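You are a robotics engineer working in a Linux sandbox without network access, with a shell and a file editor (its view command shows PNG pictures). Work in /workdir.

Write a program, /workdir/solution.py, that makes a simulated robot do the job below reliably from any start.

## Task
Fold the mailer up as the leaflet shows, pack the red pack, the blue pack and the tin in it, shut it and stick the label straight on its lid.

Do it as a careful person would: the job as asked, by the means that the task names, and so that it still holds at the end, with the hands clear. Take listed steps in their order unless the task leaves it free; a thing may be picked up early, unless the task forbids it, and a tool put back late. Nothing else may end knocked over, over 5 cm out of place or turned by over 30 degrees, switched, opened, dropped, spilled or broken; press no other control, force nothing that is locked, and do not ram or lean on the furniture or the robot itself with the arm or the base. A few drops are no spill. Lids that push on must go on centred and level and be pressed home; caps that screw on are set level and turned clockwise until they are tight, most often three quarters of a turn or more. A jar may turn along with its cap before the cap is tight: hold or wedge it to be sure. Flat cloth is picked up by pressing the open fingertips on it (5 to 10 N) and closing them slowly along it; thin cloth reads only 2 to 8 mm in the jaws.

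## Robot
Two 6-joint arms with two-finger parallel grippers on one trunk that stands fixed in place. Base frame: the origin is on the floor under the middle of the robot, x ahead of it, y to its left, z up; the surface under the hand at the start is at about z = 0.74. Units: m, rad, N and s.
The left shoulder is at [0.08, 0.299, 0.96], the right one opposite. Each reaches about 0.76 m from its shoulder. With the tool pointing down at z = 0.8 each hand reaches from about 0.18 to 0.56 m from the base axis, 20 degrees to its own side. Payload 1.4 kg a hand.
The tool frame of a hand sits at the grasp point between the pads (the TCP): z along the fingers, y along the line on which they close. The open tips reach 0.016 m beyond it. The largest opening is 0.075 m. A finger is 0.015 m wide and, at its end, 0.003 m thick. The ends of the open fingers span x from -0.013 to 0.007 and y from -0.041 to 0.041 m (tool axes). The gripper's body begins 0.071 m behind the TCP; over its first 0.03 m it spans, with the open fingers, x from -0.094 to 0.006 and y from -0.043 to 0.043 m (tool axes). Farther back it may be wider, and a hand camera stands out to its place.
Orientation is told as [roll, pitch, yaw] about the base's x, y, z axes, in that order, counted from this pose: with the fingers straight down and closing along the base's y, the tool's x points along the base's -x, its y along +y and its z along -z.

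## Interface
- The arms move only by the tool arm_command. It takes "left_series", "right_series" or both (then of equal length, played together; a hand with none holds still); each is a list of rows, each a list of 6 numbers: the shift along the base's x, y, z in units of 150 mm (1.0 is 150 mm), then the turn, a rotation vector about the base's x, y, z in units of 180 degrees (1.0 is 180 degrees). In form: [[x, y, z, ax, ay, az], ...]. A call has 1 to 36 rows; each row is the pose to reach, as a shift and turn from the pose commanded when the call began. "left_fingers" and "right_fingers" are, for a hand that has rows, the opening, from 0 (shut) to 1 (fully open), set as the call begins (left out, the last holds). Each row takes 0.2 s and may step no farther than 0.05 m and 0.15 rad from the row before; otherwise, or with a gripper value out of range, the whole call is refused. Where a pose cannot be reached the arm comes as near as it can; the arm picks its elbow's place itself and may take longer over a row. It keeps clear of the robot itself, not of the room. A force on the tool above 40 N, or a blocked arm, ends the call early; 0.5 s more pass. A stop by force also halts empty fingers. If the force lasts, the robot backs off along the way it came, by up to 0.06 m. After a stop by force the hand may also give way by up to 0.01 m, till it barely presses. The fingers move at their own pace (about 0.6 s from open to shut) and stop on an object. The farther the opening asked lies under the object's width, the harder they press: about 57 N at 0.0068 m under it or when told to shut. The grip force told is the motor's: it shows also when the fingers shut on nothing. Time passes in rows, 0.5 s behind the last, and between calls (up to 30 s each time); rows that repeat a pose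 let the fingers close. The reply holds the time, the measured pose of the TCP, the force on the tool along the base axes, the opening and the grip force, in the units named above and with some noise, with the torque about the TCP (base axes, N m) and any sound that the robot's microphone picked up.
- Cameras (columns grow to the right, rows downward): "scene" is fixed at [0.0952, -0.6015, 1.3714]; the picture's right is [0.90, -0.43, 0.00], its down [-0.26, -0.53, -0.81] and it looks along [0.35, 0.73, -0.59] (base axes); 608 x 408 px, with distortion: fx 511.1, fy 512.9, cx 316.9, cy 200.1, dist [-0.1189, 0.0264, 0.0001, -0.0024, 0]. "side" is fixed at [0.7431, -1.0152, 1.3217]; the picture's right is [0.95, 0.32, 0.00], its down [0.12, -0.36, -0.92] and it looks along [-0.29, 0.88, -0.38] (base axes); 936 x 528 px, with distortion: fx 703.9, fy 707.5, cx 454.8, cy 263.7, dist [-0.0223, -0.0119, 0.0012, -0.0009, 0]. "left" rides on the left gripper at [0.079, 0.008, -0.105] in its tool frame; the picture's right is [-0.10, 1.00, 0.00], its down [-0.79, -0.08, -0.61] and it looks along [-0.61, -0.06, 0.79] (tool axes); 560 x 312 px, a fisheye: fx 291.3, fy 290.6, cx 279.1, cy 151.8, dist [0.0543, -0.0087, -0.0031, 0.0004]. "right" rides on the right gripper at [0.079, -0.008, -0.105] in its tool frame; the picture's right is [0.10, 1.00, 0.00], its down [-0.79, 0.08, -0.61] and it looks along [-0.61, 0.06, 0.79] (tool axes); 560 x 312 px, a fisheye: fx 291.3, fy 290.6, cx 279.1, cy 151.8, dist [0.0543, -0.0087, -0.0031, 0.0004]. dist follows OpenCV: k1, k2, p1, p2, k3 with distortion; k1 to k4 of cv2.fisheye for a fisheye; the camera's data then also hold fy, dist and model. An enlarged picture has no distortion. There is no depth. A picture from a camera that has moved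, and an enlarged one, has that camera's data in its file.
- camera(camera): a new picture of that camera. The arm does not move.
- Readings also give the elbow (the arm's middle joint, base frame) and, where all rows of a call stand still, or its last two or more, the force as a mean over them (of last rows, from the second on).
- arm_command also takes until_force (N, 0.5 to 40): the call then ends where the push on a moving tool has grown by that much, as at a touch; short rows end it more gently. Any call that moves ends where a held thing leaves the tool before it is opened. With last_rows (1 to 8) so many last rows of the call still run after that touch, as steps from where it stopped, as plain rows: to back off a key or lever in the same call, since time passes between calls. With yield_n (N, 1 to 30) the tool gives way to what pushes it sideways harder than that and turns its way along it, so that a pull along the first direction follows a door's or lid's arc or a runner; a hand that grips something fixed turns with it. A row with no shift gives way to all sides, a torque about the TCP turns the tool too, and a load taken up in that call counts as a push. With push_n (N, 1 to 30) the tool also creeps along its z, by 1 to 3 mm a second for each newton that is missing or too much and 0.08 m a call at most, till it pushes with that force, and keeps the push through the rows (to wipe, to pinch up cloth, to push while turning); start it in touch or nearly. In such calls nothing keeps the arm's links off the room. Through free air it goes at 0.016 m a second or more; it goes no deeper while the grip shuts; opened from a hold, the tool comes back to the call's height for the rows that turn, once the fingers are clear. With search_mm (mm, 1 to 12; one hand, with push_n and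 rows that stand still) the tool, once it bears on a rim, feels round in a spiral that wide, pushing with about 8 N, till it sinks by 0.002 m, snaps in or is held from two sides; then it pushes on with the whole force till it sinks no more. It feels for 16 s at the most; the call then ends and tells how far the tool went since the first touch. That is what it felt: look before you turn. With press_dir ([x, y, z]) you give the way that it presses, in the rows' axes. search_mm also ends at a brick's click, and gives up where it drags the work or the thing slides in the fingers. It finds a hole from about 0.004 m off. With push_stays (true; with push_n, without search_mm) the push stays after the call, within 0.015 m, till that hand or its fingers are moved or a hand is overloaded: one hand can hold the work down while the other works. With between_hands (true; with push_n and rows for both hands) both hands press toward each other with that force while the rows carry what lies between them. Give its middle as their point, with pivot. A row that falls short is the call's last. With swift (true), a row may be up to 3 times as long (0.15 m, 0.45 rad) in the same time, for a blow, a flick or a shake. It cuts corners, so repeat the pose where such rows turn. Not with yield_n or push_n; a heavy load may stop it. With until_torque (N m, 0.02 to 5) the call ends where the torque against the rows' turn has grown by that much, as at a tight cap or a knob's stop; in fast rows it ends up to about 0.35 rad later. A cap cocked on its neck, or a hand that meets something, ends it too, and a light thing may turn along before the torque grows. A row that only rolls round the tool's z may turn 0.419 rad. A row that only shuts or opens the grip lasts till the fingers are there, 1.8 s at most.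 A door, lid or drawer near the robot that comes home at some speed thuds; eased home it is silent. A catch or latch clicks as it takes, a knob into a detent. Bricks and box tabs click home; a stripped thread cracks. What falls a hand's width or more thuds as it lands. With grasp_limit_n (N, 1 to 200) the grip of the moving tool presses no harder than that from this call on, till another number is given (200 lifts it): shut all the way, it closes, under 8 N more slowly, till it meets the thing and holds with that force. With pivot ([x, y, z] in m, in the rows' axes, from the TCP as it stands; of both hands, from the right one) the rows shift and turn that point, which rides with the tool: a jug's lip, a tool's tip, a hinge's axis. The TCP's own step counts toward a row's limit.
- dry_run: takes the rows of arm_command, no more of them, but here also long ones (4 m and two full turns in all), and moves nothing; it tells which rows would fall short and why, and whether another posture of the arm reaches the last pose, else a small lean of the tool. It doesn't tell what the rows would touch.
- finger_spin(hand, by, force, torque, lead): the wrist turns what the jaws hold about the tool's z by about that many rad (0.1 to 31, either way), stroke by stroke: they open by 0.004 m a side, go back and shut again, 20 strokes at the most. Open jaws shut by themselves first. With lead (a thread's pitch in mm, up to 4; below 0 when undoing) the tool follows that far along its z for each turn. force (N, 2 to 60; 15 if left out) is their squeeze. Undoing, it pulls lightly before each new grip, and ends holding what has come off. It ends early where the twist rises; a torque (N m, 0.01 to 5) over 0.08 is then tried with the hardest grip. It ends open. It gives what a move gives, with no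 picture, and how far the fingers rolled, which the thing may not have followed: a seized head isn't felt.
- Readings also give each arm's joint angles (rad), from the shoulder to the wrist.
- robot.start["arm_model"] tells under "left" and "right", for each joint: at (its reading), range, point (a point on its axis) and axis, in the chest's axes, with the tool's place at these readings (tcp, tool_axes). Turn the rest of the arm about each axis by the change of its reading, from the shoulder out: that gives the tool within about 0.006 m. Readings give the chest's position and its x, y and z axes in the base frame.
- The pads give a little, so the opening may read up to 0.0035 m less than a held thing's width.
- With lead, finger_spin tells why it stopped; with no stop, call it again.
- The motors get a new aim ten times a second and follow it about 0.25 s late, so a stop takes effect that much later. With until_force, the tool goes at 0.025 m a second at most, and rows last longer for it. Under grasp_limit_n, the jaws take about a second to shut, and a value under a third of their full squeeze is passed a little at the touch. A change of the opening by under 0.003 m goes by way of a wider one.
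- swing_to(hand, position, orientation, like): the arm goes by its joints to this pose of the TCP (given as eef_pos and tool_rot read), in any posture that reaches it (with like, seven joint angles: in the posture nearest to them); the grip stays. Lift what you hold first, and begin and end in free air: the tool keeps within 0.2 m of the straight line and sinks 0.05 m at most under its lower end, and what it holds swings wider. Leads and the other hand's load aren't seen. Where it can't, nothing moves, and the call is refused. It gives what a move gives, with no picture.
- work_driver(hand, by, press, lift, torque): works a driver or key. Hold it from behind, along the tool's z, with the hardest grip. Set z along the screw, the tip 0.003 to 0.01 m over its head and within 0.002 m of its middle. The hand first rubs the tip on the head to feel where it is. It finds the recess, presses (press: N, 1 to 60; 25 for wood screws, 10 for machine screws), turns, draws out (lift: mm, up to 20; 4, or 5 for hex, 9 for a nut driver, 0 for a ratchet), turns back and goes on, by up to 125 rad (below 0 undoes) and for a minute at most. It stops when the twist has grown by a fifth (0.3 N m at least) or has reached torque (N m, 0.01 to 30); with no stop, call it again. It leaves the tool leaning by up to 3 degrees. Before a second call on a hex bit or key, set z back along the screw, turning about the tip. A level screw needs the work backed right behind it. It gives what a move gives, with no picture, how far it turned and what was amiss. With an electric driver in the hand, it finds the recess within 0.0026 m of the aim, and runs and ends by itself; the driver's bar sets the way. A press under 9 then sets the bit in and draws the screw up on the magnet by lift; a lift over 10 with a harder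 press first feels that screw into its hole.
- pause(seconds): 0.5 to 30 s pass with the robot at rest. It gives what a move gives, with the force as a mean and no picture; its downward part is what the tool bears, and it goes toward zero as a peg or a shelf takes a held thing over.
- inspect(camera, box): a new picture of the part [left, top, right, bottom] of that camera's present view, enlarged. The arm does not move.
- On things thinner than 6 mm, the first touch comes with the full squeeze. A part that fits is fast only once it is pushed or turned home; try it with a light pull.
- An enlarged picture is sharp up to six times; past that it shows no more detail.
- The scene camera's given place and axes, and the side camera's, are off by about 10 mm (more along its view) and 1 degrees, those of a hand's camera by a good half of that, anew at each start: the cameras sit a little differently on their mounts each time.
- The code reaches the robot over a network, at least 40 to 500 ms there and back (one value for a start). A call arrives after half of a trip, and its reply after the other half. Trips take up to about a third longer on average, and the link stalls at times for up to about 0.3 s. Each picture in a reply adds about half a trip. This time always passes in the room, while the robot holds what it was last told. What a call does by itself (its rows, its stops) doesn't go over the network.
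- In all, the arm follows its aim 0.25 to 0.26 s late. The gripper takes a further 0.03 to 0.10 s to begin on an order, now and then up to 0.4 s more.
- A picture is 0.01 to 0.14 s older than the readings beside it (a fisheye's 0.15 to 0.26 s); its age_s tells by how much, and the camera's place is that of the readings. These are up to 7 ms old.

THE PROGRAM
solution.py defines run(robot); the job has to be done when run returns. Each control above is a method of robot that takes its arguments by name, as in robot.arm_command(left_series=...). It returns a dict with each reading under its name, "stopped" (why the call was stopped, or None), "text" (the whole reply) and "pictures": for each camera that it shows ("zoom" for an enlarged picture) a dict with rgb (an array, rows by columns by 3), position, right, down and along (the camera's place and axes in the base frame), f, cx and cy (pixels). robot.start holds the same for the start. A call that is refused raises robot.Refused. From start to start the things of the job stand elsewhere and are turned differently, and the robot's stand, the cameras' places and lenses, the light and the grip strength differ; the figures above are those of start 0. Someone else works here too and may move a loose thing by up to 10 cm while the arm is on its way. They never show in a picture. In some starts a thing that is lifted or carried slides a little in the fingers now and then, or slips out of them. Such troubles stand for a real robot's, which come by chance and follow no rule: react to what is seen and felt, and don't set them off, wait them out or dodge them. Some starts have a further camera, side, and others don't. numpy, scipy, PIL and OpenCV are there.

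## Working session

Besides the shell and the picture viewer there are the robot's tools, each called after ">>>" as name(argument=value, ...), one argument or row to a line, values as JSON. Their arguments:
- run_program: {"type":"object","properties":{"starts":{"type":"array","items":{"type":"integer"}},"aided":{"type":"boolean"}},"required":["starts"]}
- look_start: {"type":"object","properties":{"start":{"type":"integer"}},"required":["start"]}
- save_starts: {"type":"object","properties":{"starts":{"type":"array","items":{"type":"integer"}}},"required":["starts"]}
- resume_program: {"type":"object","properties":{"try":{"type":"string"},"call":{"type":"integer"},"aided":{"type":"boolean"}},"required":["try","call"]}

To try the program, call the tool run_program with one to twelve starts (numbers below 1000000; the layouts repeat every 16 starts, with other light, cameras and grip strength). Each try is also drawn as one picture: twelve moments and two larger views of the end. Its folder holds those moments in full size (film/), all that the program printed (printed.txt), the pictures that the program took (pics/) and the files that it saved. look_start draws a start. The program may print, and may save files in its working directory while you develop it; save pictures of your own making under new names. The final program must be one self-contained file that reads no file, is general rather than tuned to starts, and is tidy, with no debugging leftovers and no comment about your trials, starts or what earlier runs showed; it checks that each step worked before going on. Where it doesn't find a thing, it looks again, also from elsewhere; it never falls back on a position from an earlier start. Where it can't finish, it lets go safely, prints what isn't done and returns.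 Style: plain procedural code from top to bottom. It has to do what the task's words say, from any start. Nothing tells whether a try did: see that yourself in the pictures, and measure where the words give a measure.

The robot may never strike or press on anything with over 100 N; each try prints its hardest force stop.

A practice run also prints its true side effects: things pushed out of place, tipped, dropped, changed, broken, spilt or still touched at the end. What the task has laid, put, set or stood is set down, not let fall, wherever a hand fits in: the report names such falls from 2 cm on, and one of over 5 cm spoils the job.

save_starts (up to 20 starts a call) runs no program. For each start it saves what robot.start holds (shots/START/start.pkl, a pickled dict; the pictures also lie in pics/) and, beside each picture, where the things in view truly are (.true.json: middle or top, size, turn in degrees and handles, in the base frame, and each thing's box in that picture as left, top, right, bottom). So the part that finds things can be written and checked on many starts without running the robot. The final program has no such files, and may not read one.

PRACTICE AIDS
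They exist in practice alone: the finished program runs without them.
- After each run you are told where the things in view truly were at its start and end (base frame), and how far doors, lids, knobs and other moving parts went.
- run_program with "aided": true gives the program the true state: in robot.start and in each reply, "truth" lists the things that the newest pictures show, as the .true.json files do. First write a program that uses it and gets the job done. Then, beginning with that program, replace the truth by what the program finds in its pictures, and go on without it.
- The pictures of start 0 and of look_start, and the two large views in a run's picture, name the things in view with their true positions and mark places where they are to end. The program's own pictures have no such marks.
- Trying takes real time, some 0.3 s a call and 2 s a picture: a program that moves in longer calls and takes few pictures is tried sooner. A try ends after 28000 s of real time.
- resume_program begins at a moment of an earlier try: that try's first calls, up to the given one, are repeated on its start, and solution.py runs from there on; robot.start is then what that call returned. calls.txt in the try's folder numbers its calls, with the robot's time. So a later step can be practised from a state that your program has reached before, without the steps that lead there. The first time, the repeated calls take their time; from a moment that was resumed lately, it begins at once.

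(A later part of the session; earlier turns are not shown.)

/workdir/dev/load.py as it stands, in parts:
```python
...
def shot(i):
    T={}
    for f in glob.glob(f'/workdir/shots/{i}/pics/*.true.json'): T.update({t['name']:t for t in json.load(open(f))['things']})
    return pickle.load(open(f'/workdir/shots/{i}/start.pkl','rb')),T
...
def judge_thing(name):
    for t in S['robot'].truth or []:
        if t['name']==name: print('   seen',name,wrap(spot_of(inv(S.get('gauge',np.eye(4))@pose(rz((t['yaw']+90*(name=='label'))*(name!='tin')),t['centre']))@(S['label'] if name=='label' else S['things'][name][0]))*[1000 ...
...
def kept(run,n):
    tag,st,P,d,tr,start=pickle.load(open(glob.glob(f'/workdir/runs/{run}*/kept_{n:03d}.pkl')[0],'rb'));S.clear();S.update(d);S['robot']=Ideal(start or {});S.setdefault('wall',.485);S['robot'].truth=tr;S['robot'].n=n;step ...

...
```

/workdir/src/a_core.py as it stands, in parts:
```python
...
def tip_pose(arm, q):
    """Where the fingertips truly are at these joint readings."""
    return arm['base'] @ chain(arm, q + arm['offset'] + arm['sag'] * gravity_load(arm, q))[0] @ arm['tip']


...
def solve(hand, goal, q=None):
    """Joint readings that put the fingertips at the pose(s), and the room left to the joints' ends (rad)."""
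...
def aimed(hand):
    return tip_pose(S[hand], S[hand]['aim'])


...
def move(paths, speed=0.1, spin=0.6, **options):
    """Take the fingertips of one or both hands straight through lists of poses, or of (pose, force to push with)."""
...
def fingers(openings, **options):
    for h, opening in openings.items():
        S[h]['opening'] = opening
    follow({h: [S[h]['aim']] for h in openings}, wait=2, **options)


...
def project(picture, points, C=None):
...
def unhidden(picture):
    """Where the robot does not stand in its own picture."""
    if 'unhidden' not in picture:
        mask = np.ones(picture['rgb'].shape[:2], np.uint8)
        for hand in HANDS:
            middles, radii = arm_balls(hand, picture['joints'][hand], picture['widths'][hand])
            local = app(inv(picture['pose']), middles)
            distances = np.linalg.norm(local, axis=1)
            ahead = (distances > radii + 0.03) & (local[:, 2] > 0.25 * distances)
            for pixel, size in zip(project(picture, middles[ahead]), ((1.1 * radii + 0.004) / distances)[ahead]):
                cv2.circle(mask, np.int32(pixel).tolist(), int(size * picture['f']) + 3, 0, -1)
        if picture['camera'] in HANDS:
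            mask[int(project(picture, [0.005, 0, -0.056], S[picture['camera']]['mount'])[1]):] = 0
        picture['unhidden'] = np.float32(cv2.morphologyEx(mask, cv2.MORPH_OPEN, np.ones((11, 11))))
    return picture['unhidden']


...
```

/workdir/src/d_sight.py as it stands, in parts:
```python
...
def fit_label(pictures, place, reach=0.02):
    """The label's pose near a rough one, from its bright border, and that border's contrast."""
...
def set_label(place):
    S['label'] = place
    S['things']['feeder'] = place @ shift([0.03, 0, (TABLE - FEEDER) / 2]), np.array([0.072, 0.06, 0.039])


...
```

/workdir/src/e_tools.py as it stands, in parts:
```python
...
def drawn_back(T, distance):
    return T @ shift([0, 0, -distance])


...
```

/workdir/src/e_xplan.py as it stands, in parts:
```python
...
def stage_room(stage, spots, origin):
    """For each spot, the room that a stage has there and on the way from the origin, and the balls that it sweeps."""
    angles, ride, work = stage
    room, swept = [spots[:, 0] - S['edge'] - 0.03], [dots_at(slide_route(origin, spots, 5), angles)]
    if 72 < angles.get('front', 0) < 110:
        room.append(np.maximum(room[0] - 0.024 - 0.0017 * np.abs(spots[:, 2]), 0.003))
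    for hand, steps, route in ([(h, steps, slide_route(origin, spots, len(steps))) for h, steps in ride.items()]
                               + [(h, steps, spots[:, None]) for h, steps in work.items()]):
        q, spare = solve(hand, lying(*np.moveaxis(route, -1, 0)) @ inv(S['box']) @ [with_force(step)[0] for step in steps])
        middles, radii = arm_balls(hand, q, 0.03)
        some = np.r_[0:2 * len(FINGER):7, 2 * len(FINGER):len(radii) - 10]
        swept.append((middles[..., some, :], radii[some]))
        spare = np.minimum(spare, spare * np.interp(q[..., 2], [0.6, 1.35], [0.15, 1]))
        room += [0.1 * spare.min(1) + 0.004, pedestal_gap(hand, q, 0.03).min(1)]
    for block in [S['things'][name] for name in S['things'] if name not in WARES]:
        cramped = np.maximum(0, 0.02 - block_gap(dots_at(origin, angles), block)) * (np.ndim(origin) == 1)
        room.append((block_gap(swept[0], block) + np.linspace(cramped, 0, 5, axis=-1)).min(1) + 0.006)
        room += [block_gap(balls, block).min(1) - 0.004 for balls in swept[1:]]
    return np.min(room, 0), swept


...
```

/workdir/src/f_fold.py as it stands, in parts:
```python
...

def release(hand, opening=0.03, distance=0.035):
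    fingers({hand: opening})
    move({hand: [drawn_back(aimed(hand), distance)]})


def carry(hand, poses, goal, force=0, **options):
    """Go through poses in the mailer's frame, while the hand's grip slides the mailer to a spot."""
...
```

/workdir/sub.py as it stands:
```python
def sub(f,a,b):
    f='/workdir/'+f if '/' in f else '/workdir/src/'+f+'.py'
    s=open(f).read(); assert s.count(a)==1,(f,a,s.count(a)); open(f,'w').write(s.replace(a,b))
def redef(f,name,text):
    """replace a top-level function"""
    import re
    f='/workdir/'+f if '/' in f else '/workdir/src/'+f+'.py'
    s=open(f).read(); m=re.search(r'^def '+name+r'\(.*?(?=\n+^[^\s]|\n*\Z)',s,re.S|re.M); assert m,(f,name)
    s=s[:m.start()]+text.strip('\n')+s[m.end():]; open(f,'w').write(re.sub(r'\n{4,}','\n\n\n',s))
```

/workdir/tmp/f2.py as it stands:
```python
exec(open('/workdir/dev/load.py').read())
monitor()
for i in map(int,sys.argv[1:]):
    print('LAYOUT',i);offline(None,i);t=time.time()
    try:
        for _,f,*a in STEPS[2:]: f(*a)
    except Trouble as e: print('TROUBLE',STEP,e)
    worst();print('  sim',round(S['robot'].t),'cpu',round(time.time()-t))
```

```bash
cd /workdir && PYTHONPATH=. python3 - <<'E'
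from sub import *
sub('a_core',"""            distances = np.linalg.norm(local, axis=1)
            ahead = (distances > radii + 0.03) & (local[:, 2] > 0.25 * distances)
            for pixel, size in zip(project(picture, middles[ahead]), ((1.1 * radii + 0.004) / distances)[ahead]):""","""            ranges = np.linalg.norm(local, axis=1)
            ahead = (ranges > radii + 0.03) & (local[:, 2] > 0.25 * ranges)
            for pixel, size in zip(project(picture, middles[ahead]), ((1.1 * radii + 0.004) / ranges)[ahead]):""")
E
cat off; grep -n "def offline" -A14 dev/load.py | grep "g.update" | cut -c1-900
```

```text
#!/bin/bash
./all16 tmp/f2.py "$@" | grep -v "label contrast\|on lid" | tr '\n' ';' | sed 's/LAYOUT/\nL/g; s/plan //g; s/ hold//g; s/right/R/g; s/left/L/g'
125-    S['wall']=.49;g.update(observe=lambda *a:obs(*a) or [0,0],is_folded=lambda e,p:S['angles'].get(e,0)>45,holds=lambda n:True,is_inside=lambda p:p is None,spot_ware=lambda *a:None,reach_of=lambda *a:.07,pinch=lambda h:fingers({h:0}),fit_label=lambda p,place,*a:(place,99))
```

```bash
cd /workdir && sed -i "s/fit_label=lambda p,place,\*a:(place,99))/fit_label=lambda p,place,*a:(place,99),plan_view=lambda p,g:(np.zeros(g.shape),np.ones(g.shape[:2],bool)))/" dev/load.py && cat >> tmp/f2.py <<'E'
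import resource;print('rss',resource.getrusage(resource.RUSAGE_SELF).ru_maxrss//1024)
E
(./off 7 > /tmp/off3.txt 2>&1 & ./off 11 > /tmp/off5.txt 2>&1; wait); tail -n 8 /tmp/off3.txt /tmp/off5.txt
```

```text
==> /tmp/off3.txt <==

L 7; round L 29 [41.2 12. -15.4] [37.5 12.5 6. ]; back L 5 [37 13 8] [34 15 6] [34 15 6] [46 10 6]; front R 1 [46 10 6] [40 7 6] [40 7 6] [40 7 6]; side L 15 [40 7 6] [40 17 6]; aside red pack [0.51 .29]; side R 17 [40 17 6] [40 5 0]; roomiest pack L -81; aside tin [0.65 .4 ]; reach tin 70.0; reach red pack 70.0; reach tin 70.0; reach red pack 70.0; wing R 20 [40 5 0] [40 5 0]; roomiest wing R -2; wing L 5 [40 5 0] [40 0 12]; roomiest label R -2; feeder 1.0 .0 .0; tight: back first l/blue pack=8 front second l/room=0 front second r/room=0 crease r/room=1 tuck l/pedestal=-2 tuck r/feeder=-2 label r/feeder=-4 stick r/room=0; sim 680 cpu 48;rss 326;rss 94;
==> /tmp/off5.txt <==

L 11; round L -98 [46.7 .8 64. ] [39. 12.5 6. ]; aside red pack [0.53 .41]; aside blue pack [0.43 .41]; back L 2 [39 13 4] [41 15 0] [45 15 12] [45 12 12]; front R -11 [45 12 12] [41 7 6] [41 10 12] [41 10 12];TROUBLE [front second] the R hand cannot reach [.39 -0.06 .81]; tight: round r/feeder=-8 back first l/room=2 front first r/feeder=-3 front second r/feeder=-1; sim 186 cpu 23;rss 302;rss 94;
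```

```bash
cd /workdir && grep -h "plan\|round [lr]\|tight\|wall 0" runs/088_start27/printed.txt | cut -c1-200; PYTHONPATH=. python3 - <<'E'
from sub import *
sub('e_xplan',"spare = np.minimum(spare, spare *","spare = np.minimum(2 * spare, spare *")
redef('f_fold','release','''def release(hand, opening=0.03, distance=0.035):
    """Open the jaws and draw them back, as far as the arm can."""
    fingers({hand: opening})
    poses = [drawn_back(aimed(hand), d) for d in np.linspace(distance, 0, 6)]
    move({hand: [poses[(solve(hand, poses, S[hand]['aim'])[1] > -0.08).argmax()]]})
''')
E
cat tmp/f2.py; (./off 7 0 2 3 > /tmp/off3.txt 2>&1 & ./off 11 1 5 13 > /tmp/off5.txt 2>&1; wait); cat /tmp/off3.txt /tmp/off5.txt | sed 's/reach [a-z ]* 70.0; //g'
```

```text
   wall 0.4890000000000001 0.35575363
   round left -75 [46.11  0.55 63.44] [39.  12.5  6. ]
   plan back plan left 4 [39 12 10] [39 12  6] [39 17 12] [43 12  6]
   plan front plan left -11 [43 12  4] [45 12 24] [43 20  6] [43 22  6]
   plan side hold left 19 [43 22  7] [41 22  0]
   plan side hold left 20 [41 23  0] [41 23  0]
   plan side hold right 16 [41 23  0] [45 10 24]
   plan wing hold right 19 [45 10 23] [45 10  6]
   plan wing hold left 10 [46 10 12] [41  7 12]
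  tight: round r/feeder=-7 back first r/feeder=5 front first l/red pack=5 front second r/feeder=-9 front second l/red pack=5 take r/partner=-17 take r/feeder=-3 side roll r/partner=-9 side roll l/part
exec(open('/workdir/dev/load.py').read())
monitor()
for i in map(int,sys.argv[1:]):
    print('LAYOUT',i);offline(None,i);t=time.time()
    try:
        for _,f,*a in STEPS[2:]: f(*a)
    except Trouble as e: print('TROUBLE',STEP,e)
    worst();print('  sim',round(S['robot'].t),'cpu',round(time.time()-t))
import resource;print('rss',resource.getrusage(resource.RUSAGE_SELF).ru_maxrss//1024)

L 7; round L 29 [41.2 12. -15.4] [37.5 12.5 6. ]; back L 5 [37 13 8] [34 15 6] [34 15 6] [46 10 6]; front R -3 [46 10 6] [44 5 0] [44 5 6] [44 5 6]; side L 14 [44 5 6] [40 17 6]; aside red pack [0.51 .31]; side R 18 [40 17 6] [40 7 6]; roomiest pack L -81; aside tin [0.65 .4 ]; wing R 20 [40 7 6] [40 7 6]; roomiest wing R -2; wing L 5 [40 7 6] [40 0 12]; roomiest label R -2; feeder 1.0 .0 .0; tight: back first l/blue pack=8 front first r/feeder=1 front second l/red pack=7 front second r/room=0 front second r/feeder=1 crease r/room=1 tuck l/pedestal=-2 tuck r/feeder=-2 label r/feeder=-4 stick r/room=0; sim 682 cpu 104;
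L 2; round L 36 [29.5 6.3 -7.2] [33. 5. 6.]; back L 15 [33 5 8] [33 5 6] [33 5 6] [39 5 -6]; front L 17 [39 5 -6] [37 0 6] [35 2 0] [35 2 0]; side L 19 [35 2 0] [37 2 6]; side R 20 [37 2 6] [39 2 6]; roomiest pack L -35; aside red pack [0.54 .37]; wing R 20 [39 2 6] [39 2 0]; roomiest wing R -3; wing L 7 [39 2 0] [39 0 12]; roomiest label R -3; feeder 1.0 .0 .0; tight: back first l/tin=6 tuck l/pedestal=-3 label r/room=1 label r/feeder=-5; sim 665 cpu 71;rss 354;r/room=1 tuck l/pedestal=-2 label r/feeder=-4 stick r/room=0; sim 690 cpu 78;rss 350;
L 0; round L 25 [35.1 -1.5 -11.4] [31. 5. 6.]; back L 14 [31 6 7] [29 5 0] [33 10 6] [35 -3 -24]; front L 16 [35 -3 -24] [39 -3 0] [37 0 -18] [37 0 -12]; side L 14 [37 0 -12] [39 10 -6]; aside red pack [0.58 .14]; side R 18 [39 10 -6] [39 2 -6]; wing R 20 [39 2 -6] [39 2 0]; roomiest wing R -2; wing L 6 [39 2 0] [39 -3 12]; roomiest label R -2; feeder 1.0 .0 .0; tight: side roll r/room=2 crease r/room=2 tuck l/pedestal=-2 label r/feeder=-4 stick r/room=0; sim 680 cpu 90;
L 3; round L 26 [28.4 4.8 -17. ] [31. 12.5 6. ]; aside red pack [0.56 .41]; back L 6 [31 13 8] [31 12 0] [33 12 6] [39 10 -6]; front L 18 [39 10 -6] [39 10 12] [39 10 6] [39 10 6]; side L 19 [39 10 6] [41 12 -6]; side R 18 [41 12 -6] [39 7 6]; roomiest pack L 0; wing R 20 [39 7 6] [39 7 6]; roomiest wing R -13; wing L 6 [39 7 6] [39 0 12]; roomiest label R -13; feeder 1.0 .0 .0; tight: pack l/room=0 tuck l/pedestal=-3 label r/pedestal=-5 label r/room=2 label r/feeder=-9; sim 673 cpu 72;rss 347;
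L 11; round L -98 [46.7 .8 64. ] [39. 12.5 6. ]; aside red pack [0.53 .41]; aside blue pack [0.43 .41]; back L 2 [39 13 4] [41 15 0] [45 15 12] [45 12 12]; front L -16 [45 12 12] [45 12 24] [33 22 18] [35 22 24]; aside blue pack [0.62 .31]; side L 17 [35 22 24] [35 22 12]; side R 16 [35 22 12] [43 10 18]; wing R 19 [43 10 18] [45 10 12]; roomiest wing R -3; wing L 7 [45 10 12] [41 5 12]; roomiest label R -3; feeder 1.0 .0 .0; tight: round r/feeder=-8 back first l/room=2 front first l/red pack=4 front second r/feeder=-10 front second l/red pack=4 take r/partner=-1 take r/feeder=4 side roll l/partner=-19 tuck l/pedestal=1 tuck r/feeder=2 label r/feeder=-7; sim 691 cpu 94;
L 5; round R 31 [36.8 -3.9 -16. ] [33. 2.5 . ]; aside blue pack [0.59 .35]; back R 18 [33 3 1] [33 3 1] [35 0 0] [39 0 -6]; front L 18 [39 0 -6] [37 0 6] [37 5 6] [37 5 6]; side L 18 [37 5 6] [39 10 -6]; side R 18 [39 10 -6] [39 2 -6]; roomiest pack L -6; aside red pack [0.49 .35]; wing R 20 [39 2 -6] [39 2 -6]; roomiest wing R -2; wing L 5 [39 2 -6] [39 -3 12]; roomiest label R -2; feeder 1.0 .0 .0; tight: side roll r/room=1 wing r/room=1 tuck l/pedestal=-2 label r/feeder=-4 stick r/room=0; sim 690 cpu 78;rss 350;
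L 0; round L 25 [35.1 -1.5 -11.4] [31. 5. 6.]; back L 14 [31 6 7] [29 5 0] [33 10 6] [35 -3 -24]; front L 16 [35 -3 -24] [39 -3 0] [37 0 -18] [37 0 -12]; side L 14 [37 0 -12] [39 10 -6]; aside red pack [0.58 .14]; side R 18 [39 10 -6] [39 2 -6]; wing R 20 [39 2 -6] [39 2 0]; roomiest wing R -2; wing L 6 [39 2 0] [39 -3 12]; roomiest label R -2; feeder 1.0 .0 .0; tight: side roll r/room=2 crease r/room=2 tuck l/pedestal=-2 label r/feeder=-4 stick r/room=0; sim 680 cpu 90;
L 3; round L 26 [28.4 4.8 -17. ] [31. 12.5 6. ]; aside red pack [0.56 .41]; back L 6 [31 13 8] [31 12 0] [33 12 6] [39 10 -6]; front L 18 [39 10 -6] [39 10 12] [39 10 6] [39 10 6]; side L 19 [39 10 6] [41 12 -6]; side R 18 [41 12 -6] [39 7 6]; roomiest pack L 0; wing R 20 [39 7 6] [39 7 6]; roomiest wing R -13; wing L 6 [39 7 6] [39 0 12]; roomiest label R -13; feeder 1.0 .0 .0; tight: pack l/room=0 tuck l/pedestal=-3 label r/pedestal=-5 label r/room=2 label r/feeder=-9; sim 673 cpu 72;rss 347;
```

```bash
cd /workdir && cat > tmp/a.py <<'E'
exec(open('/workdir/dev/load.py').read())
print(shot(7)[1]['label feeder'],shot(7)[1]['label'])
for f in sorted(glob.glob('runs/090*')+glob.glob('runs/089*')+glob.glob('runs/088*')):
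    n=int(sorted(glob.glob(f+'/kept_*'))[0][-7:-4]);r=kept(f[5:],n);P=r if isinstance(r,list) else [x for x in r if isinstance(x,list)][0]
    tr=S['robot'].start['truth']
    sc=P[-1];n=int(sorted(glob.glob(f+'/kept_*'))[1][-7:-4]);kept(f[5:],n);sc['pose']=S['fixed']['scene'];S['robot'].truth=tr
    for p in P[:-1]: p['pose']=tip_pose(S[p['camera']],p['joints'][p['camera']])@S[p['camera']]['mount']
    print(f[-2:],end='');judge_thing('label');pl,c=fit_label(P,S['label']);set_label(pl);print('     %.0f'%c,end='');judge_thing('label')
E
python3 tmp/a.py | tr '\n' ' ' | sed 's/seen label//g'
```

```text
Traceback (most recent call last):
  File "/workdir/tmp/a.py", line 2, in <module>
    print(shot(7)[1]['label feeder'],shot(7)[1]['label'])
          ~~~~~~~~~~^^^^^^^^^^^^^^^^
KeyError: 'label feeder'
```

```bash
cd /workdir && sed -i 2d tmp/a.py && echo "print([t for t in tr if 'label' in t['name']])" >> tmp/a.py && python3 tmp/a.py | tr '\n' ' ' | sed 's/seen label//g; s/  */ /g'
```

```text
19 [ 2.2 2.2 -0.2] 61 [ 1.3 2.4 -0.2] 25 [-3. 6.6 -1.1] 30 [-0.5 3.3 -3.1] 27 [ 0.1 -1.1 3.6] 72 [-0.5 2. -0.4] 18 [-2.9 0.6 2. ] 63 [-5. 1.5 -0. ] 21 [-3.2 1.2 1. ] 102 [-1.5 -0.3 -1. ] 31 [1.8 1.9 0.1] 56 [ 1. 2.5 -0.9] 33 [-1.2 0.4 2. ] 40 [1. 1.1 0. ] 36 [-1.7 4.3 1.6] 73 [-0.1 1.1 -0.4] 40 [-0.4 1.7 5.9] 86 [-1.5 -0. -0.1] 23 [-1.4 -0.2 8. ] 73 [0. 2.2 2. ] 26 [-4.2 2.3 5. ] 34 [-1.3 3.5 -1. ] 30 [2.1 1.1 0.4] 79 [1.2 1.6 0.4] 37 [ 1.7 -0.7 1. ] 91 [-1.9 -0.1 -1. ] 38 [1.7 0.4 4.7] 95 [ 2. 1.4 -0.3] 45 [-1.7 1.6 -0.4] 116 [-1.8 2.5 0.6] 49 [ 1.8 -1. -2.1] 42 [ 1.1 1.1 -0.1] 52 [-1.4 1.9 1.7] 80 [ 0.5 1.6 -0.3] [{'name': 'label', 'centre': [0.586, -0.268, 0.815], 'size': [0.06, 0.088, 0.0], 'yaw': -81.0, 'tilt': 0, 'foot_top_z': [0.814, 0.816]}] 
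```

>>> run_program(
  starts=[39,43,65,53,42,32,28,35,41,34],
  aided=true,
)

```text
start 39: the program ran to its end; ended at 965 s after 553 calls; force stops 0; side effects: none; picture: runs/091_start39/film.png
truly, at the start (base frame, m): mailer middle [0.412, 0.12, 0.741], turned -105.0 degrees; red pack middle [0.377, 0.404, 0.751], turned 148.0 degrees; mailer inside top [0.416, 0.119, 0.743], turned -105.0 degrees; blue pack middle [0.506, 0.407, 0.751], turned 56.0 degrees; tin middle [0.689, 0.347, 0.75], turned 22.0 degrees; label middle [0.386, -0.252, 0.815], turned -103.0 degrees; mailer right front ear middle [0.299, 0.03, 0.741], turned to -0.0 degrees (shut 90.0, open 0.0); mailer left front ear middle [0.362, 0.256, 0.741], turned to -0.0 degrees (shut 90.0, open 0.0); mailer right wall top middle [0.37, -0.031, 0.741], turned to 0.0 degrees (shut 90.0, open 0.0); mailer right outer wall middle [0.378, 0.0, 0.741], turned to -0.0 degrees (shut 90.0, open 0.0); mailer right inner wall middle [0.361, -0.062, 0.741], turned to 0.0 degrees (shut 90.0, open 0.0); mailer left wall top middle [0.454, 0.272, 0.741], turned to 0.0 degrees (shut 90.0, open 0.0); mailer left inner wall middle [0.462, 0.303, 0.741], turned to 0.0 degrees (shut 90.0, open 0.0); mailer left outer wall middle [0.445, 0.241, 0.741], turned to -0.0 degrees (shut 90.0, open 0.0); mailer front wall middle [0.33, 0.143, 0.741], turned to 0.0 degrees (shut 90.0, open 0.0); mailer right back ear middle [0.462, -0.015, 0.741], turned to 0.0 degrees (shut 90.0, open 0.0)
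truly, at the end (base frame, m): mailer middle [0.385, -0.024, 0.741], turned -70.0 degrees; red pack middle [0.377, 0.027, 0.754], turned -165.0 degrees; mailer inside top [0.389, -0.023, 0.743], turned -70.0 degrees; blue pack middle [0.392, -0.021, 0.754], turned 18.0 degrees; tin middle [0.404, -0.066, 0.753], turned -51.0 degrees; label middle [0.382, -0.041, 0.799], turned -71.0 degrees; mailer left wall top middle [0.354, 0.063, 0.8], turned to 80.8 degrees (shut 90.0, open 0.0); mailer left outer wall middle [0.353, 0.066, 0.771], turned to 89.6 degrees (shut 90.0, open 0.0); mailer left lid wing middle [0.357, 0.055, 0.776], turned to 92.8 degrees (shut 90.0, open 0.0); mailer left inner wall middle [0.355, 0.06, 0.772], turned to 98.4 degrees (shut 90.0, open 0.0); mailer left back ear middle [0.383, 0.074, 0.769], turned to 89.5 degrees (shut 90.0, open 0.0); mailer left front ear middle [0.323, 0.052, 0.77], turned to 89.5 degrees (shut 90.0, open 0.0); mailer lid middle [0.385, -0.024, 0.797], turned to 91.1 degrees (shut 90.0, open 0.0); label feeder middle [0.424, -0.261, 0.777], turned -103.0 degrees; mailer back wall middle [0.438, -0.005, 0.771], turned to 91.3 degrees (shut 90.0, open 0.0); mailer tuck flap middle [0.334, -0.042, 0.769], turned to 88.5 degrees (shut 90.0, open 0.0)
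truly, parts that move: mailer right front ear turns from 90 (shut) to 0 (open) degrees: -0 at the start, -2.4 to 161.7 on the way, 89.5 at the end; mailer left front ear turns from 90 (shut) to 0 (open) degrees: -0 at the start, -14.7 to 157.8 on the way, 89.5 at the end; mailer right wall top turns from 90 (shut) to 0 (open) degrees: 0 at the start, -1.7 to 97.8 on the way, 81.8 at the end; mailer right outer wall turns from 90 (shut) to 0 (open) degrees: -0 at the start, -1 to 90.4 on the way, 89.6 at the end; mailer right inner wall turns from 90 (shut) to 0 (open) degrees: 0 at the start, -0.4 to 110.2 on the way, 97.4 at the end; mailer left wall top turns from 90 (shut) to 0 (open) degrees: 0 at the start, -0.2 to 97.9 on the way, 80.8 at the end; mailer left inner wall turns from 90 (shut) to 0 (open) degrees: 0 at the start, 0 to 110.5 on the way, 98.4 at the end; mailer left outer wall turns from 90 (shut) to 0 (open) degrees: -0 at the start, -0.1 to 90.4 on the way, 89.6 at the end
                                                                                                                                                                                                                                                                                                                                                                                                                                                                                                                                                                                                                                                                                                                                                                                                                                                                                                                                                                                                                                                                                                                                                                                                                                                                                                                                                                                                                                               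                                                                                                                                                                                                                                                                                                                                                                                                                                                                                                                                                                                                                                                                                                                                                                                                                                                                                                                                                                                                                                                                                                                                                   .

start 43: the program ran to its end; ended at 1053 s after 544 calls; force stops 1, the hardest at 40 N; side effects: none; picture: runs/091_start43/film.png
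truly, at the start (base frame, m): mailer middle [0.467, 0.008, 0.741], turned -26.0 degrees; red pack middle [0.327, 0.259, 0.751], turned 151.0 degrees; mailer inside top [0.468, 0.011, 0.743], turned -26.0 degrees; blue pack middle [0.402, 0.386, 0.751], turned -127.0 degrees; tin middle [0.622, 0.399, 0.75], turned 32.0 degrees; label middle [0.32, -0.168, 0.815], turned -118.0 degrees; mailer left front ear middle [0.324, -0.017, 0.741], turned to -0.0 degrees (shut 90.0, open 0.0); label feeder middle [0.354, -0.187, 0.777], turned -118.0 degrees; mailer left lid wing middle [0.446, 0.207, 0.741], turned to 0.0 degrees (shut 90.0, open 0.0); mailer left wall top middle [0.325, 0.076, 0.741], turned to 0.0 degrees (shut 90.0, open 0.0); mailer left outer wall middle [0.354, 0.062, 0.741], turned to -0.0 degrees (shut 90.0, open 0.0); mailer left inner wall middle [0.296, 0.09, 0.741], turned to 0.0 degrees (shut 90.0, open 0.0); mailer front wall middle [0.429, -0.069, 0.741], turned to 0.0 degrees (shut 90.0, open 0.0); mailer left back ear middle [0.398, 0.135, 0.741], turned to 0.0 degrees (shut 90.0, open 0.0); mailer tuck flap middle [0.576, 0.232, 0.741], turned to -0.0 degrees (shut 90.0, open 0.0); mailer lid middle [0.541, 0.16, 0.741], turned to -0.0 degrees (shut 90.0, open 0.0)
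truly, at the end (base frame, m): mailer middle [0.396, 0.027, 0.741], turned -77.0 degrees; red pack middle [0.398, 0.075, 0.754], turned -167.0 degrees; mailer inside top [0.4, 0.028, 0.743], turned -77.0 degrees; blue pack middle [0.408, 0.03, 0.754], turned -169.0 degrees; tin middle [0.411, -0.018, 0.753], turned -46.0 degrees; label middle [0.401, 0.015, 0.799], turned -77.0 degrees; mailer left wall top middle [0.375, 0.117, 0.8], turned to 83.6 degrees (shut 90.0, open 0.0); mailer left outer wall middle [0.374, 0.121, 0.771], turned to 89.6 degrees (shut 90.0, open 0.0); mailer left lid wing middle [0.377, 0.108, 0.776], turned to 92.9 degrees (shut 90.0, open 0.0); mailer left inner wall middle [0.376, 0.114, 0.772], turned to 95.7 degrees (shut 90.0, open 0.0); mailer left back ear middle [0.405, 0.124, 0.769], turned to 89.5 degrees (shut 90.0, open 0.0); mailer lid middle [0.396, 0.027, 0.797], turned to 91.1 degrees (shut 90.0, open 0.0); label feeder middle [0.354, -0.187, 0.777], turned -118.0 degrees; red cord tip middle [0.377, -0.414, 0.746], turned -90.0 degrees; mailer front wall middle [0.34, 0.014, 0.77], turned to 88.8 degrees (shut 90.0, open 0.0); mailer tuck flap middle [0.343, 0.015, 0.769], turned to 88.5 degrees (shut 90.0, open 0.0)
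truly, parts that move: mailer left front ear turns from 90 (shut) to 0 (open) degrees: -0 at the start, -11.1 to 163.4 on the way, 89.5 at the end; mailer left lid wing turns from 90 (shut) to 0 (open) degrees: 0 at the start, 0 to 157.5 on the way, 92.9 at the end; mailer left wall top turns from 90 (shut) to 0 (open) degrees: 0 at the start, -1.2 to 97.8 on the way, 83.6 at the end; mailer left outer wall turns from 90 (shut) to 0 (open) degrees: -0 at the start, -4.5 to 90.5 on the way, 89.6 at the end; mailer left inner wall turns from 90 (shut) to 0 (open) degrees: 0 at the start, -0.2 to 109.3 on the way, 95.7 at the end; mailer front wall turns from 90 (shut) to 0 (open) degrees: 0 at the start, 0 to 141.1 on the way, 88.8 at the end; mailer left back ear turns from 90 (shut) to 0 (open) degrees: 0 at the start, -19.4 to 161 on the way, 89.5 at the end; mailer tuck flap turns from 90 (shut) to 0 (open) degrees: -0 at the start, -1.1 to 127.7 on the way, 88.5 at the end
                                                                                                                                                                                                                                                                                                                                                                                                                                                                                                                                                                                                                                                                                                                                                                                                                                                                                                                                                                                                                                                                                                                                                                                                                                                                                                                                                                                                                                                                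                                                                                                                                                                                                                                                                                                                                                                                                                                                                                                                                                                                                                                                                                                                                                                                                                                                                                                                                                                                                                                                                                                                                  .

start 65: the program ran to its end; ended at 963 s after 529 calls; force stops 0; side effects: none; picture: runs/091_start65/film.png
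truly, at the start (base frame, m): mailer middle [0.291, -0.079, 0.741], turned -107.0 degrees; red pack middle [0.423, 0.197, 0.751], turned 165.0 degrees; mailer inside top [0.294, -0.08, 0.743], turned -107.0 degrees; blue pack middle [0.357, 0.346, 0.751], turned 80.0 degrees; tin middle [0.229, 0.23, 0.75], turned -37.0 degrees; label middle [0.417, -0.337, 0.815], turned -81.0 degrees; mailer front wall middle [0.209, -0.054, 0.741], turned to 0.0 degrees (shut 90.0, open 0.0); mailer right outer wall middle [0.253, -0.198, 0.741], turned to -0.0 degrees (shut 90.0, open 0.0); mailer back wall middle [0.372, -0.105, 0.741], turned to -0.0 degrees (shut 90.0, open 0.0); mailer left inner wall middle [0.347, 0.101, 0.741], turned to 0.0 degrees (shut 90.0, open 0.0); mailer right front ear middle [0.175, -0.166, 0.741], turned to -0.0 degrees (shut 90.0, open 0.0); mailer left wall top middle [0.338, 0.071, 0.741], turned to 0.0 degrees (shut 90.0, open 0.0); mailer right wall top middle [0.244, -0.229, 0.741], turned to 0.0 degrees (shut 90.0, open 0.0); mailer left front ear middle [0.245, 0.058, 0.741], turned to -0.0 degrees (shut 90.0, open 0.0); mailer right back ear middle [0.336, -0.216, 0.741], turned to 0.0 degrees (shut 90.0, open 0.0); mailer left outer wall middle [0.328, 0.04, 0.741], turned to -0.0 degrees (shut 90.0, open 0.0)
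truly, at the end (base frame, m): mailer middle [0.394, 0.001, 0.741], turned -77.0 degrees; red pack middle [0.395, 0.053, 0.754], turned -165.0 degrees; mailer inside top [0.398, 0.002, 0.743], turned -77.0 degrees; blue pack middle [0.399, 0.02, 0.764], turned 15.0 degrees; tin middle [0.405, -0.017, 0.753], turned 171.0 degrees; label middle [0.397, -0.009, 0.799], turned -77.0 degrees; mailer left wall top middle [0.373, 0.091, 0.8], turned to 84.3 degrees (shut 90.0, open 0.0); mailer left outer wall middle [0.373, 0.094, 0.771], turned to 89.5 degrees (shut 90.0, open 0.0); mailer left lid wing middle [0.376, 0.082, 0.776], turned to 94.0 degrees (shut 90.0, open 0.0); mailer left inner wall middle [0.374, 0.087, 0.772], turned to 95.0 degrees (shut 90.0, open 0.0); mailer left front ear middle [0.342, 0.084, 0.77], turned to 89.5 degrees (shut 90.0, open 0.0); mailer left back ear middle [0.404, 0.098, 0.769], turned to 89.5 degrees (shut 90.0, open 0.0); mailer lid middle [0.394, 0.001, 0.797], turned to 91.1 degrees (shut 90.0, open 0.0); label feeder middle [0.456, -0.33, 0.777], turned -81.0 degrees; mailer front wall middle [0.338, -0.012, 0.77], turned to 89.0 degrees (shut 90.0, open 0.0); mailer tuck flap middle [0.341, -0.011, 0.769], turned to 88.5 degrees (shut 90.0, open 0.0)
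truly, parts that move: mailer front wall turns from 90 (shut) to 0 (open) degrees: 0 at the start, 0 to 142.7 on the way, 89 at the end; mailer right outer wall turns from 90 (shut) to 0 (open) degrees: -0 at the start, -0 to 90.5 on the way, 89.6 at the end; mailer back wall turns from 90 (shut) to 0 (open) degrees: -0 at the start, -0.1 to 145.3 on the way, 91.3 at the end; mailer left inner wall turns from 90 (shut) to 0 (open) degrees: 0 at the start, -0.6 to 110.2 on the way, 95 at the end; mailer right front ear turns from 90 (shut) to 0 (open) degrees: -0 at the start, -13.2 to 161 on the way, 89.5 at the end; mailer left wall top turns from 90 (shut) to 0 (open) degrees: 0 at the start, -0.9 to 97.8 on the way, 84.3 at the end; mailer right wall top turns from 90 (shut) to 0 (open) degrees: 0 at the start, -0.4 to 96.5 on the way, 83.5 at the end; mailer left front ear turns from 90 (shut) to 0 (open) degrees: -0 at the start, -14.9 to 161.9 on the way, 89.5 at the end
                                                                                                                                                                                                                                                                                                                                                                                                                                                                                                                                                                                                                                                                                                                                                                                                                                                                                                                                                                                                                                                                                                                                                                                                                                                                                                                                                                                                                                                               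                                                                                                                                                                                                                                                                                                                                                                                                                                                                                                                                                                                                                                                                                                                                                                                                                                                                                                                                                                                                                                                                                                                                   .

start 53: the program ran to its end; ended at 846 s after 476 calls; force stops 0; side effects: none; picture: runs/091_start53/film.png
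truly, at the start (base frame, m): mailer middle [0.368, -0.039, 0.741], turned -106.0 degrees; red pack middle [0.257, 0.352, 0.751], turned 55.0 degrees; mailer inside top [0.372, -0.04, 0.743], turned -106.0 degrees; blue pack middle [0.402, 0.251, 0.751], turned -140.0 degrees; tin middle [0.583, 0.176, 0.75], turned -11.0 degrees; label middle [0.437, -0.316, 0.815], turned -112.0 degrees; mailer right outer wall middle [0.334, -0.159, 0.741], turned to -0.0 degrees (shut 90.0, open 0.0); mailer right front ear middle [0.255, -0.129, 0.741], turned to -0.0 degrees (shut 90.0, open 0.0); mailer left inner wall middle [0.42, 0.143, 0.741], turned to 0.0 degrees (shut 90.0, open 0.0); mailer right wall top middle [0.325, -0.19, 0.741], turned to 0.0 degrees (shut 90.0, open 0.0); mailer right inner wall middle [0.316, -0.221, 0.741], turned to 0.0 degrees (shut 90.0, open 0.0); mailer front wall middle [0.286, -0.016, 0.741], turned to 0.0 degrees (shut 90.0, open 0.0); mailer left wall top middle [0.412, 0.112, 0.741], turned to 0.0 degrees (shut 90.0, open 0.0); mailer right back ear middle [0.417, -0.175, 0.741], turned to 0.0 degrees (shut 90.0, open 0.0); mailer left front ear middle [0.32, 0.097, 0.741], turned to -0.0 degrees (shut 90.0, open 0.0); mailer back wall middle [0.451, -0.063, 0.741], turned to -0.0 degrees (shut 90.0, open 0.0)
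truly, at the end (base frame, m): mailer middle [0.385, 0.006, 0.741], turned -68.0 degrees; red pack middle [0.373, 0.06, 0.754], turned 15.0 degrees; mailer inside top [0.388, 0.007, 0.743], turned -68.0 degrees; blue pack middle [0.391, 0.012, 0.754], turned -160.0 degrees; tin middle [0.406, -0.033, 0.753], turned 9.0 degrees; label middle [0.385, -0.009, 0.799], turned -68.0 degrees; mailer left wall top middle [0.35, 0.092, 0.8], turned to 83.9 degrees (shut 90.0, open 0.0); mailer left outer wall middle [0.349, 0.095, 0.771], turned to 89.5 degrees (shut 90.0, open 0.0); mailer left lid wing middle [0.354, 0.083, 0.777], turned to 93.0 degrees (shut 90.0, open 0.0); mailer left inner wall middle [0.352, 0.088, 0.772], turned to 95.4 degrees (shut 90.0, open 0.0); mailer left back ear middle [0.379, 0.103, 0.769], turned to 89.5 degrees (shut 90.0, open 0.0); mailer left front ear middle [0.321, 0.08, 0.77], turned to 89.5 degrees (shut 90.0, open 0.0); mailer lid middle [0.385, 0.006, 0.798], turned to 90.4 degrees (shut 90.0, open 0.0); mailer back wall middle [0.436, 0.026, 0.771], turned to 91.3 degrees (shut 90.0, open 0.0); label feeder middle [0.473, -0.331, 0.777], turned -112.0 degrees; mailer tuck flap middle [0.334, -0.014, 0.771], turned to 89.2 degrees (shut 90.0, open 0.0)
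truly, parts that move: mailer right outer wall turns from 90 (shut) to 0 (open) degrees: -0 at the start, -0 to 90.4 on the way, 89.5 at the end; mailer right front ear turns from 90 (shut) to 0 (open) degrees: -0 at the start, -13.7 to 160.8 on the way, 89.5 at the end; mailer left inner wall turns from 90 (shut) to 0 (open) degrees: 0 at the start, 0 to 109.9 on the way, 95.4 at the end; mailer right wall top turns from 90 (shut) to 0 (open) degrees: 0 at the start, -0.2 to 95 on the way, 84.9 at the end; mailer right inner wall turns from 90 (shut) to 0 (open) degrees: 0 at the start, 0 to 111.1 on the way, 94.3 at the end; mailer front wall turns from 90 (shut) to 0 (open) degrees: 0 at the start, 0 to 142.5 on the way, 89 at the end; mailer left wall top turns from 90 (shut) to 0 (open) degrees: 0 at the start, -0.9 to 97.8 on the way, 83.9 at the end; mailer right back ear turns from 90 (shut) to 0 (open) degrees: 0 at the start, -15.6 to 149.9 on the way, 89.5 at the end
                                                                                                                                                                                                                                                                                                                                                                                                                                                                                                                                                                                                                                                                                                                                                                                                                                                                                                                                                                                                                                                                                                                                                                                                                                                                                                                                                                                                                                                              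                                                                                                                                                                                                                                                                                                                                                                                                                                                                                                                                                                                                                                                                                                                                                                                                                                                                                                                                                                                                                                                                                                                                    .

start 42: the program ran to its end; ended at 802 s after 431 calls; force stops 0; side effects: none; picture: runs/091_start42/film.png
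truly, at the start (base frame, m): mailer middle [0.356, 0.07, 0.741], turned -82.0 degrees; red pack middle [0.371, 0.382, 0.751], turned -5.0 degrees; mailer inside top [0.36, 0.07, 0.743], turned -82.0 degrees; blue pack middle [0.496, 0.364, 0.751], turned 75.0 degrees; tin middle [0.607, 0.333, 0.75], turned 4.0 degrees; label middle [0.583, -0.236, 0.815], turned -94.0 degrees; mailer right front ear middle [0.288, -0.058, 0.741], turned to -0.0 degrees (shut 90.0, open 0.0); mailer front wall middle [0.271, 0.059, 0.741], turned to 0.0 degrees (shut 90.0, open 0.0); mailer right outer wall middle [0.372, -0.054, 0.741], turned to -0.0 degrees (shut 90.0, open 0.0); mailer right wall top middle [0.376, -0.086, 0.741], turned to 0.0 degrees (shut 90.0, open 0.0); mailer right inner wall middle [0.381, -0.118, 0.741], turned to 0.0 degrees (shut 90.0, open 0.0); mailer right back ear middle [0.455, -0.035, 0.741], turned to 0.0 degrees (shut 90.0, open 0.0); mailer left inner wall middle [0.331, 0.257, 0.741], turned to 0.0 degrees (shut 90.0, open 0.0); mailer left wall top middle [0.335, 0.226, 0.741], turned to 0.0 degrees (shut 90.0, open 0.0); mailer back wall middle [0.441, 0.081, 0.741], turned to -0.0 degrees (shut 90.0, open 0.0); mailer left front ear middle [0.257, 0.175, 0.741], turned to -0.0 degrees (shut 90.0, open 0.0)
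truly, at the end (base frame, m): mailer middle [0.407, -0.031, 0.741], turned -79.0 degrees; red pack middle [0.408, 0.027, 0.764], turned 3.0 degrees; mailer inside top [0.411, -0.03, 0.743], turned -79.0 degrees; blue pack middle [0.413, -0.008, 0.754], turned 6.0 degrees; tin middle [0.414, -0.055, 0.753], turned -74.0 degrees; label middle [0.413, -0.044, 0.799], turned -80.0 degrees; mailer left wall top middle [0.39, 0.06, 0.8], turned to 83.0 degrees (shut 90.0, open 0.0); mailer left outer wall middle [0.389, 0.063, 0.771], turned to 89.6 degrees (shut 90.0, open 0.0); mailer left lid wing middle [0.392, 0.052, 0.776], turned to 90.6 degrees (shut 90.0, open 0.0); mailer left inner wall middle [0.39, 0.056, 0.772], turned to 96.2 degrees (shut 90.0, open 0.0); mailer left front ear middle [0.358, 0.054, 0.77], turned to 89.5 degrees (shut 90.0, open 0.0); mailer left back ear middle [0.42, 0.066, 0.769], turned to 89.5 degrees (shut 90.0, open 0.0); mailer lid middle [0.407, -0.031, 0.797], turned to 91.1 degrees (shut 90.0, open 0.0); red cord tip middle [0.377, -0.414, 0.746], turned -90.0 degrees; mailer front wall middle [0.351, -0.042, 0.77], turned to 89.0 degrees (shut 90.0, open 0.0); mailer tuck flap middle [0.354, -0.041, 0.769], turned to 88.5 degrees (shut 90.0, open 0.0)
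truly, parts that move: mailer right front ear turns from 90 (shut) to 0 (open) degrees: -0 at the start, -12.7 to 161.9 on the way, 89.5 at the end; mailer front wall turns from 90 (shut) to 0 (open) degrees: 0 at the start, 0 to 142.6 on the way, 89 at the end; mailer right outer wall turns from 90 (shut) to 0 (open) degrees: -0 at the start, -0 to 90.5 on the way, 89.5 at the end; mailer right wall top turns from 90 (shut) to 0 (open) degrees: 0 at the start, 0 to 97.7 on the way, 84.3 at the end; mailer right inner wall turns from 90 (shut) to 0 (open) degrees: 0 at the start, 0 to 109.8 on the way, 94.9 at the end; mailer right back ear turns from 90 (shut) to 0 (open) degrees: 0 at the start, -15.8 to 156.4 on the way, 89.5 at the end; mailer left inner wall turns from 90 (shut) to 0 (open) degrees: 0 at the start, -0.1 to 109.5 on the way, 96.2 at the end; mailer left wall top turns from 90 (shut) to 0 (open) degrees: 0 at the start, -0.8 to 98.1 on the way, 83 at the end
                                                                                                                                                                                                                                                                                                                                                                                                                                                                                                                                                                                                                                                                                                                                                                                                                                                                                                                                                                                                                                                                                                                                                                                                                                                                                                                                                                                                                                                              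                                                                                                                                                                                                                                                                                                                                                                                                                                                                                                                                                                                                                                                                                                                                                                                                                                                                                                                                                                                                                                                                                                                                    .

start 32: the program ran to its end; ended at 885 s after 498 calls; force stops 1, the hardest at 40 N; side effects: none; picture: runs/091_start32/film.png
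truly, at the start (base frame, m): mailer middle [0.351, -0.015, 0.741], turned -101.0 degrees; red pack middle [0.387, 0.348, 0.751], turned -72.0 degrees; mailer inside top [0.355, -0.016, 0.743], turned -101.0 degrees; blue pack middle [0.585, 0.233, 0.751], turned -167.0 degrees; tin middle [0.557, 0.364, 0.75], turned -134.0 degrees; label middle [0.494, -0.261, 0.815], turned -104.0 degrees; mailer front wall middle [0.268, 0.001, 0.741], turned to 0.0 degrees (shut 90.0, open 0.0); mailer right front ear middle [0.246, -0.114, 0.741], turned to -0.0 degrees (shut 90.0, open 0.0); mailer left inner wall middle [0.389, 0.17, 0.741], turned to 0.0 degrees (shut 90.0, open 0.0); mailer left wall top middle [0.383, 0.139, 0.741], turned to 0.0 degrees (shut 90.0, open 0.0); mailer right outer wall middle [0.327, -0.138, 0.741], turned to -0.0 degrees (shut 90.0, open 0.0); mailer left front ear middle [0.292, 0.116, 0.741], turned to -0.0 degrees (shut 90.0, open 0.0); mailer left outer wall middle [0.376, 0.107, 0.741], turned to -0.0 degrees (shut 90.0, open 0.0); mailer right wall top middle [0.32, -0.17, 0.741], turned to 0.0 degrees (shut 90.0, open 0.0); mailer right inner wall middle [0.314, -0.201, 0.741], turned to 0.0 degrees (shut 90.0, open 0.0); mailer right back ear middle [0.411, -0.147, 0.741], turned to 0.0 degrees (shut 90.0, open 0.0)
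truly, at the end (base frame, m): mailer middle [0.383, 0.024, 0.741], turned -76.0 degrees; red pack middle [0.383, 0.072, 0.754], turned -169.0 degrees; mailer inside top [0.387, 0.025, 0.743], turned -76.0 degrees; blue pack middle [0.388, 0.027, 0.754], turned -169.0 degrees; tin middle [0.396, -0.019, 0.753], turned 149.0 degrees; label middle [0.382, 0.008, 0.799], turned -76.0 degrees; mailer left wall top middle [0.361, 0.114, 0.8], turned to 84.4 degrees (shut 90.0, open 0.0); mailer left outer wall middle [0.36, 0.117, 0.771], turned to 89.5 degrees (shut 90.0, open 0.0); mailer left lid wing middle [0.363, 0.105, 0.776], turned to 92.6 degrees (shut 90.0, open 0.0); mailer left inner wall middle [0.362, 0.11, 0.772], turned to 94.8 degrees (shut 90.0, open 0.0); mailer left front ear middle [0.33, 0.106, 0.77], turned to 89.5 degrees (shut 90.0, open 0.0); mailer left back ear middle [0.391, 0.121, 0.769], turned to 89.5 degrees (shut 90.0, open 0.0); mailer lid middle [0.383, 0.024, 0.797], turned to 91.1 degrees (shut 90.0, open 0.0); mailer front wall middle [0.328, 0.01, 0.77], turned to 89.0 degrees (shut 90.0, open 0.0); mailer tuck flap middle [0.331, 0.011, 0.769], turned to 88.5 degrees (shut 90.0, open 0.0); mailer back wall middle [0.437, 0.037, 0.771], turned to 91.3 degrees (shut 90.0, open 0.0)
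truly, parts that move: mailer front wall turns from 90 (shut) to 0 (open) degrees: 0 at the start, -0.2 to 142.3 on the way, 89 at the end; mailer right front ear turns from 90 (shut) to 0 (open) degrees: -0 at the start, -12.6 to 161.3 on the way, 89.5 at the end; mailer left inner wall turns from 90 (shut) to 0 (open) degrees: 0 at the start, -0.1 to 109.9 on the way, 94.8 at the end; mailer left wall top turns from 90 (shut) to 0 (open) degrees: 0 at the start, -1 to 97.9 on the way, 84.4 at the end; mailer right outer wall turns from 90 (shut) to 0 (open) degrees: -0 at the start, -0.5 to 90.5 on the way, 89.5 at the end; mailer left front ear turns from 90 (shut) to 0 (open) degrees: -0 at the start, -14 to 163.2 on the way, 89.5 at the end; mailer left outer wall turns from 90 (shut) to 0 (open) degrees: -0 at the start, -5.4 to 90.5 on the way, 89.5 at the end; mailer right wall top turns from 90 (shut) to 0 (open) degrees: 0 at the start, -0.2 to 97.7 on the way, 93.6 at the end
                                                                                                                                                                                                                                                                                                                                                                                                                                                                                                                                                                                                                                                                                                                                                                                                                                                                                                                                                                                                                                                                                                                                                                                                                                                                                                                                                                                                                                                     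                                                                                                                                                                                                                                                                                                                                                                                                                                                                                                                                                                                                                                                                                                                                                                                                                                                                                                                                                                                                                                                                                                                                             .

start 28: the program ran to its end; ended at 952 s after 436 calls; force stops 0; side effects: none; picture: runs/091_start28/film.png
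truly, at the start (base frame, m): mailer middle [0.352, 0.043, 0.741], turned -74.0 degrees; red pack middle [0.355, 0.411, 0.751], turned -101.0 degrees; mailer inside top [0.356, 0.044, 0.743], turned -74.0 degrees; blue pack middle [0.44, 0.308, 0.751], turned 23.0 degrees; tin middle [0.558, 0.309, 0.75], turned 139.0 degrees; label middle [0.511, -0.24, 0.815], turned -55.0 degrees; mailer front wall middle [0.27, 0.02, 0.741], turned to 0.0 degrees (shut 90.0, open 0.0); mailer right front ear middle [0.304, -0.093, 0.741], turned to -0.0 degrees (shut 90.0, open 0.0); mailer right outer wall middle [0.387, -0.077, 0.741], turned to -0.0 degrees (shut 90.0, open 0.0); mailer right wall top middle [0.396, -0.108, 0.741], turned to 0.0 degrees (shut 90.0, open 0.0); mailer left inner wall middle [0.3, 0.225, 0.741], turned to 0.0 degrees (shut 90.0, open 0.0); mailer left wall top middle [0.309, 0.194, 0.741], turned to 0.0 degrees (shut 90.0, open 0.0); mailer left front ear middle [0.239, 0.133, 0.741], turned to -0.0 degrees (shut 90.0, open 0.0); mailer left outer wall middle [0.318, 0.163, 0.741], turned to -0.0 degrees (shut 90.0, open 0.0); mailer right inner wall middle [0.404, -0.139, 0.741], turned to 0.0 degrees (shut 90.0, open 0.0); mailer left back ear middle [0.401, 0.179, 0.741], turned to 0.0 degrees (shut 90.0, open 0.0)
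truly, at the end (base frame, m): mailer middle [0.39, 0.002, 0.741], turned -77.0 degrees; red pack middle [0.39, 0.054, 0.754], turned -171.0 degrees; mailer inside top [0.394, 0.002, 0.743], turned -77.0 degrees; blue pack middle [0.399, 0.005, 0.754], turned 12.0 degrees; tin middle [0.404, -0.043, 0.753], turned 63.0 degrees; label middle [0.39, -0.014, 0.799], turned -76.0 degrees; mailer left wall top middle [0.369, 0.092, 0.8], turned to 83.5 degrees (shut 90.0, open 0.0); mailer left outer wall middle [0.368, 0.095, 0.771], turned to 89.6 degrees (shut 90.0, open 0.0); mailer left lid wing middle [0.371, 0.083, 0.776], turned to 92.4 degrees (shut 90.0, open 0.0); mailer left inner wall middle [0.37, 0.088, 0.772], turned to 95.8 degrees (shut 90.0, open 0.0); mailer left front ear middle [0.337, 0.084, 0.77], turned to 89.5 degrees (shut 90.0, open 0.0); mailer left back ear middle [0.399, 0.099, 0.769], turned to 89.5 degrees (shut 90.0, open 0.0); mailer lid middle [0.39, 0.002, 0.797], turned to 91.1 degrees (shut 90.0, open 0.0); red cord tip middle [0.377, -0.414, 0.746], turned -90.0 degrees; mailer front wall middle [0.334, -0.011, 0.77], turned to 89.0 degrees (shut 90.0, open 0.0); mailer tuck flap middle [0.337, -0.011, 0.769], turned to 88.5 degrees (shut 90.0, open 0.0)
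truly, parts that move: mailer front wall turns from 90 (shut) to 0 (open) degrees: 0 at the start, 0 to 141.9 on the way, 89 at the end; mailer right front ear turns from 90 (shut) to 0 (open) degrees: -0 at the start, -14.1 to 161.9 on the way, 89.5 at the end; mailer right outer wall turns from 90 (shut) to 0 (open) degrees: -0 at the start, -0.2 to 90.5 on the way, 89.6 at the end; mailer right wall top turns from 90 (shut) to 0 (open) degrees: 0 at the start, -0.2 to 97.8 on the way, 82 at the end; mailer left inner wall turns from 90 (shut) to 0 (open) degrees: 0 at the start, -0.1 to 110 on the way, 95.8 at the end; mailer left wall top turns from 90 (shut) to 0 (open) degrees: 0 at the start, -1.2 to 98.1 on the way, 83.5 at the end; mailer left front ear turns from 90 (shut) to 0 (open) degrees: -0 at the start, -13.1 to 158.9 on the way, 89.5 at the end; mailer left outer wall turns from 90 (shut) to 0 (open) degrees: -0 at the start, -5.7 to 90.5 on the way, 89.6 at the end
                                                                                                                                                                                                                                                                                                                                                                                                                                                                                                                                                                                                                                                                                                                                                                                                                                                                                                                                                                                                                                                                                                                                                                                                                                                                                                                                                                                                                                                        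                                                                                                                                                                                                                                                                                                                                                                                                                                                                                                                                                                                                                                                                                                                                                                                                                                                                                                                                                                                                                                                                                                                                          .

start 35: the program ran to its end; ended at 730 s after 387 calls; force stops 0; side effects: none; picture: runs/091_start35/film.png
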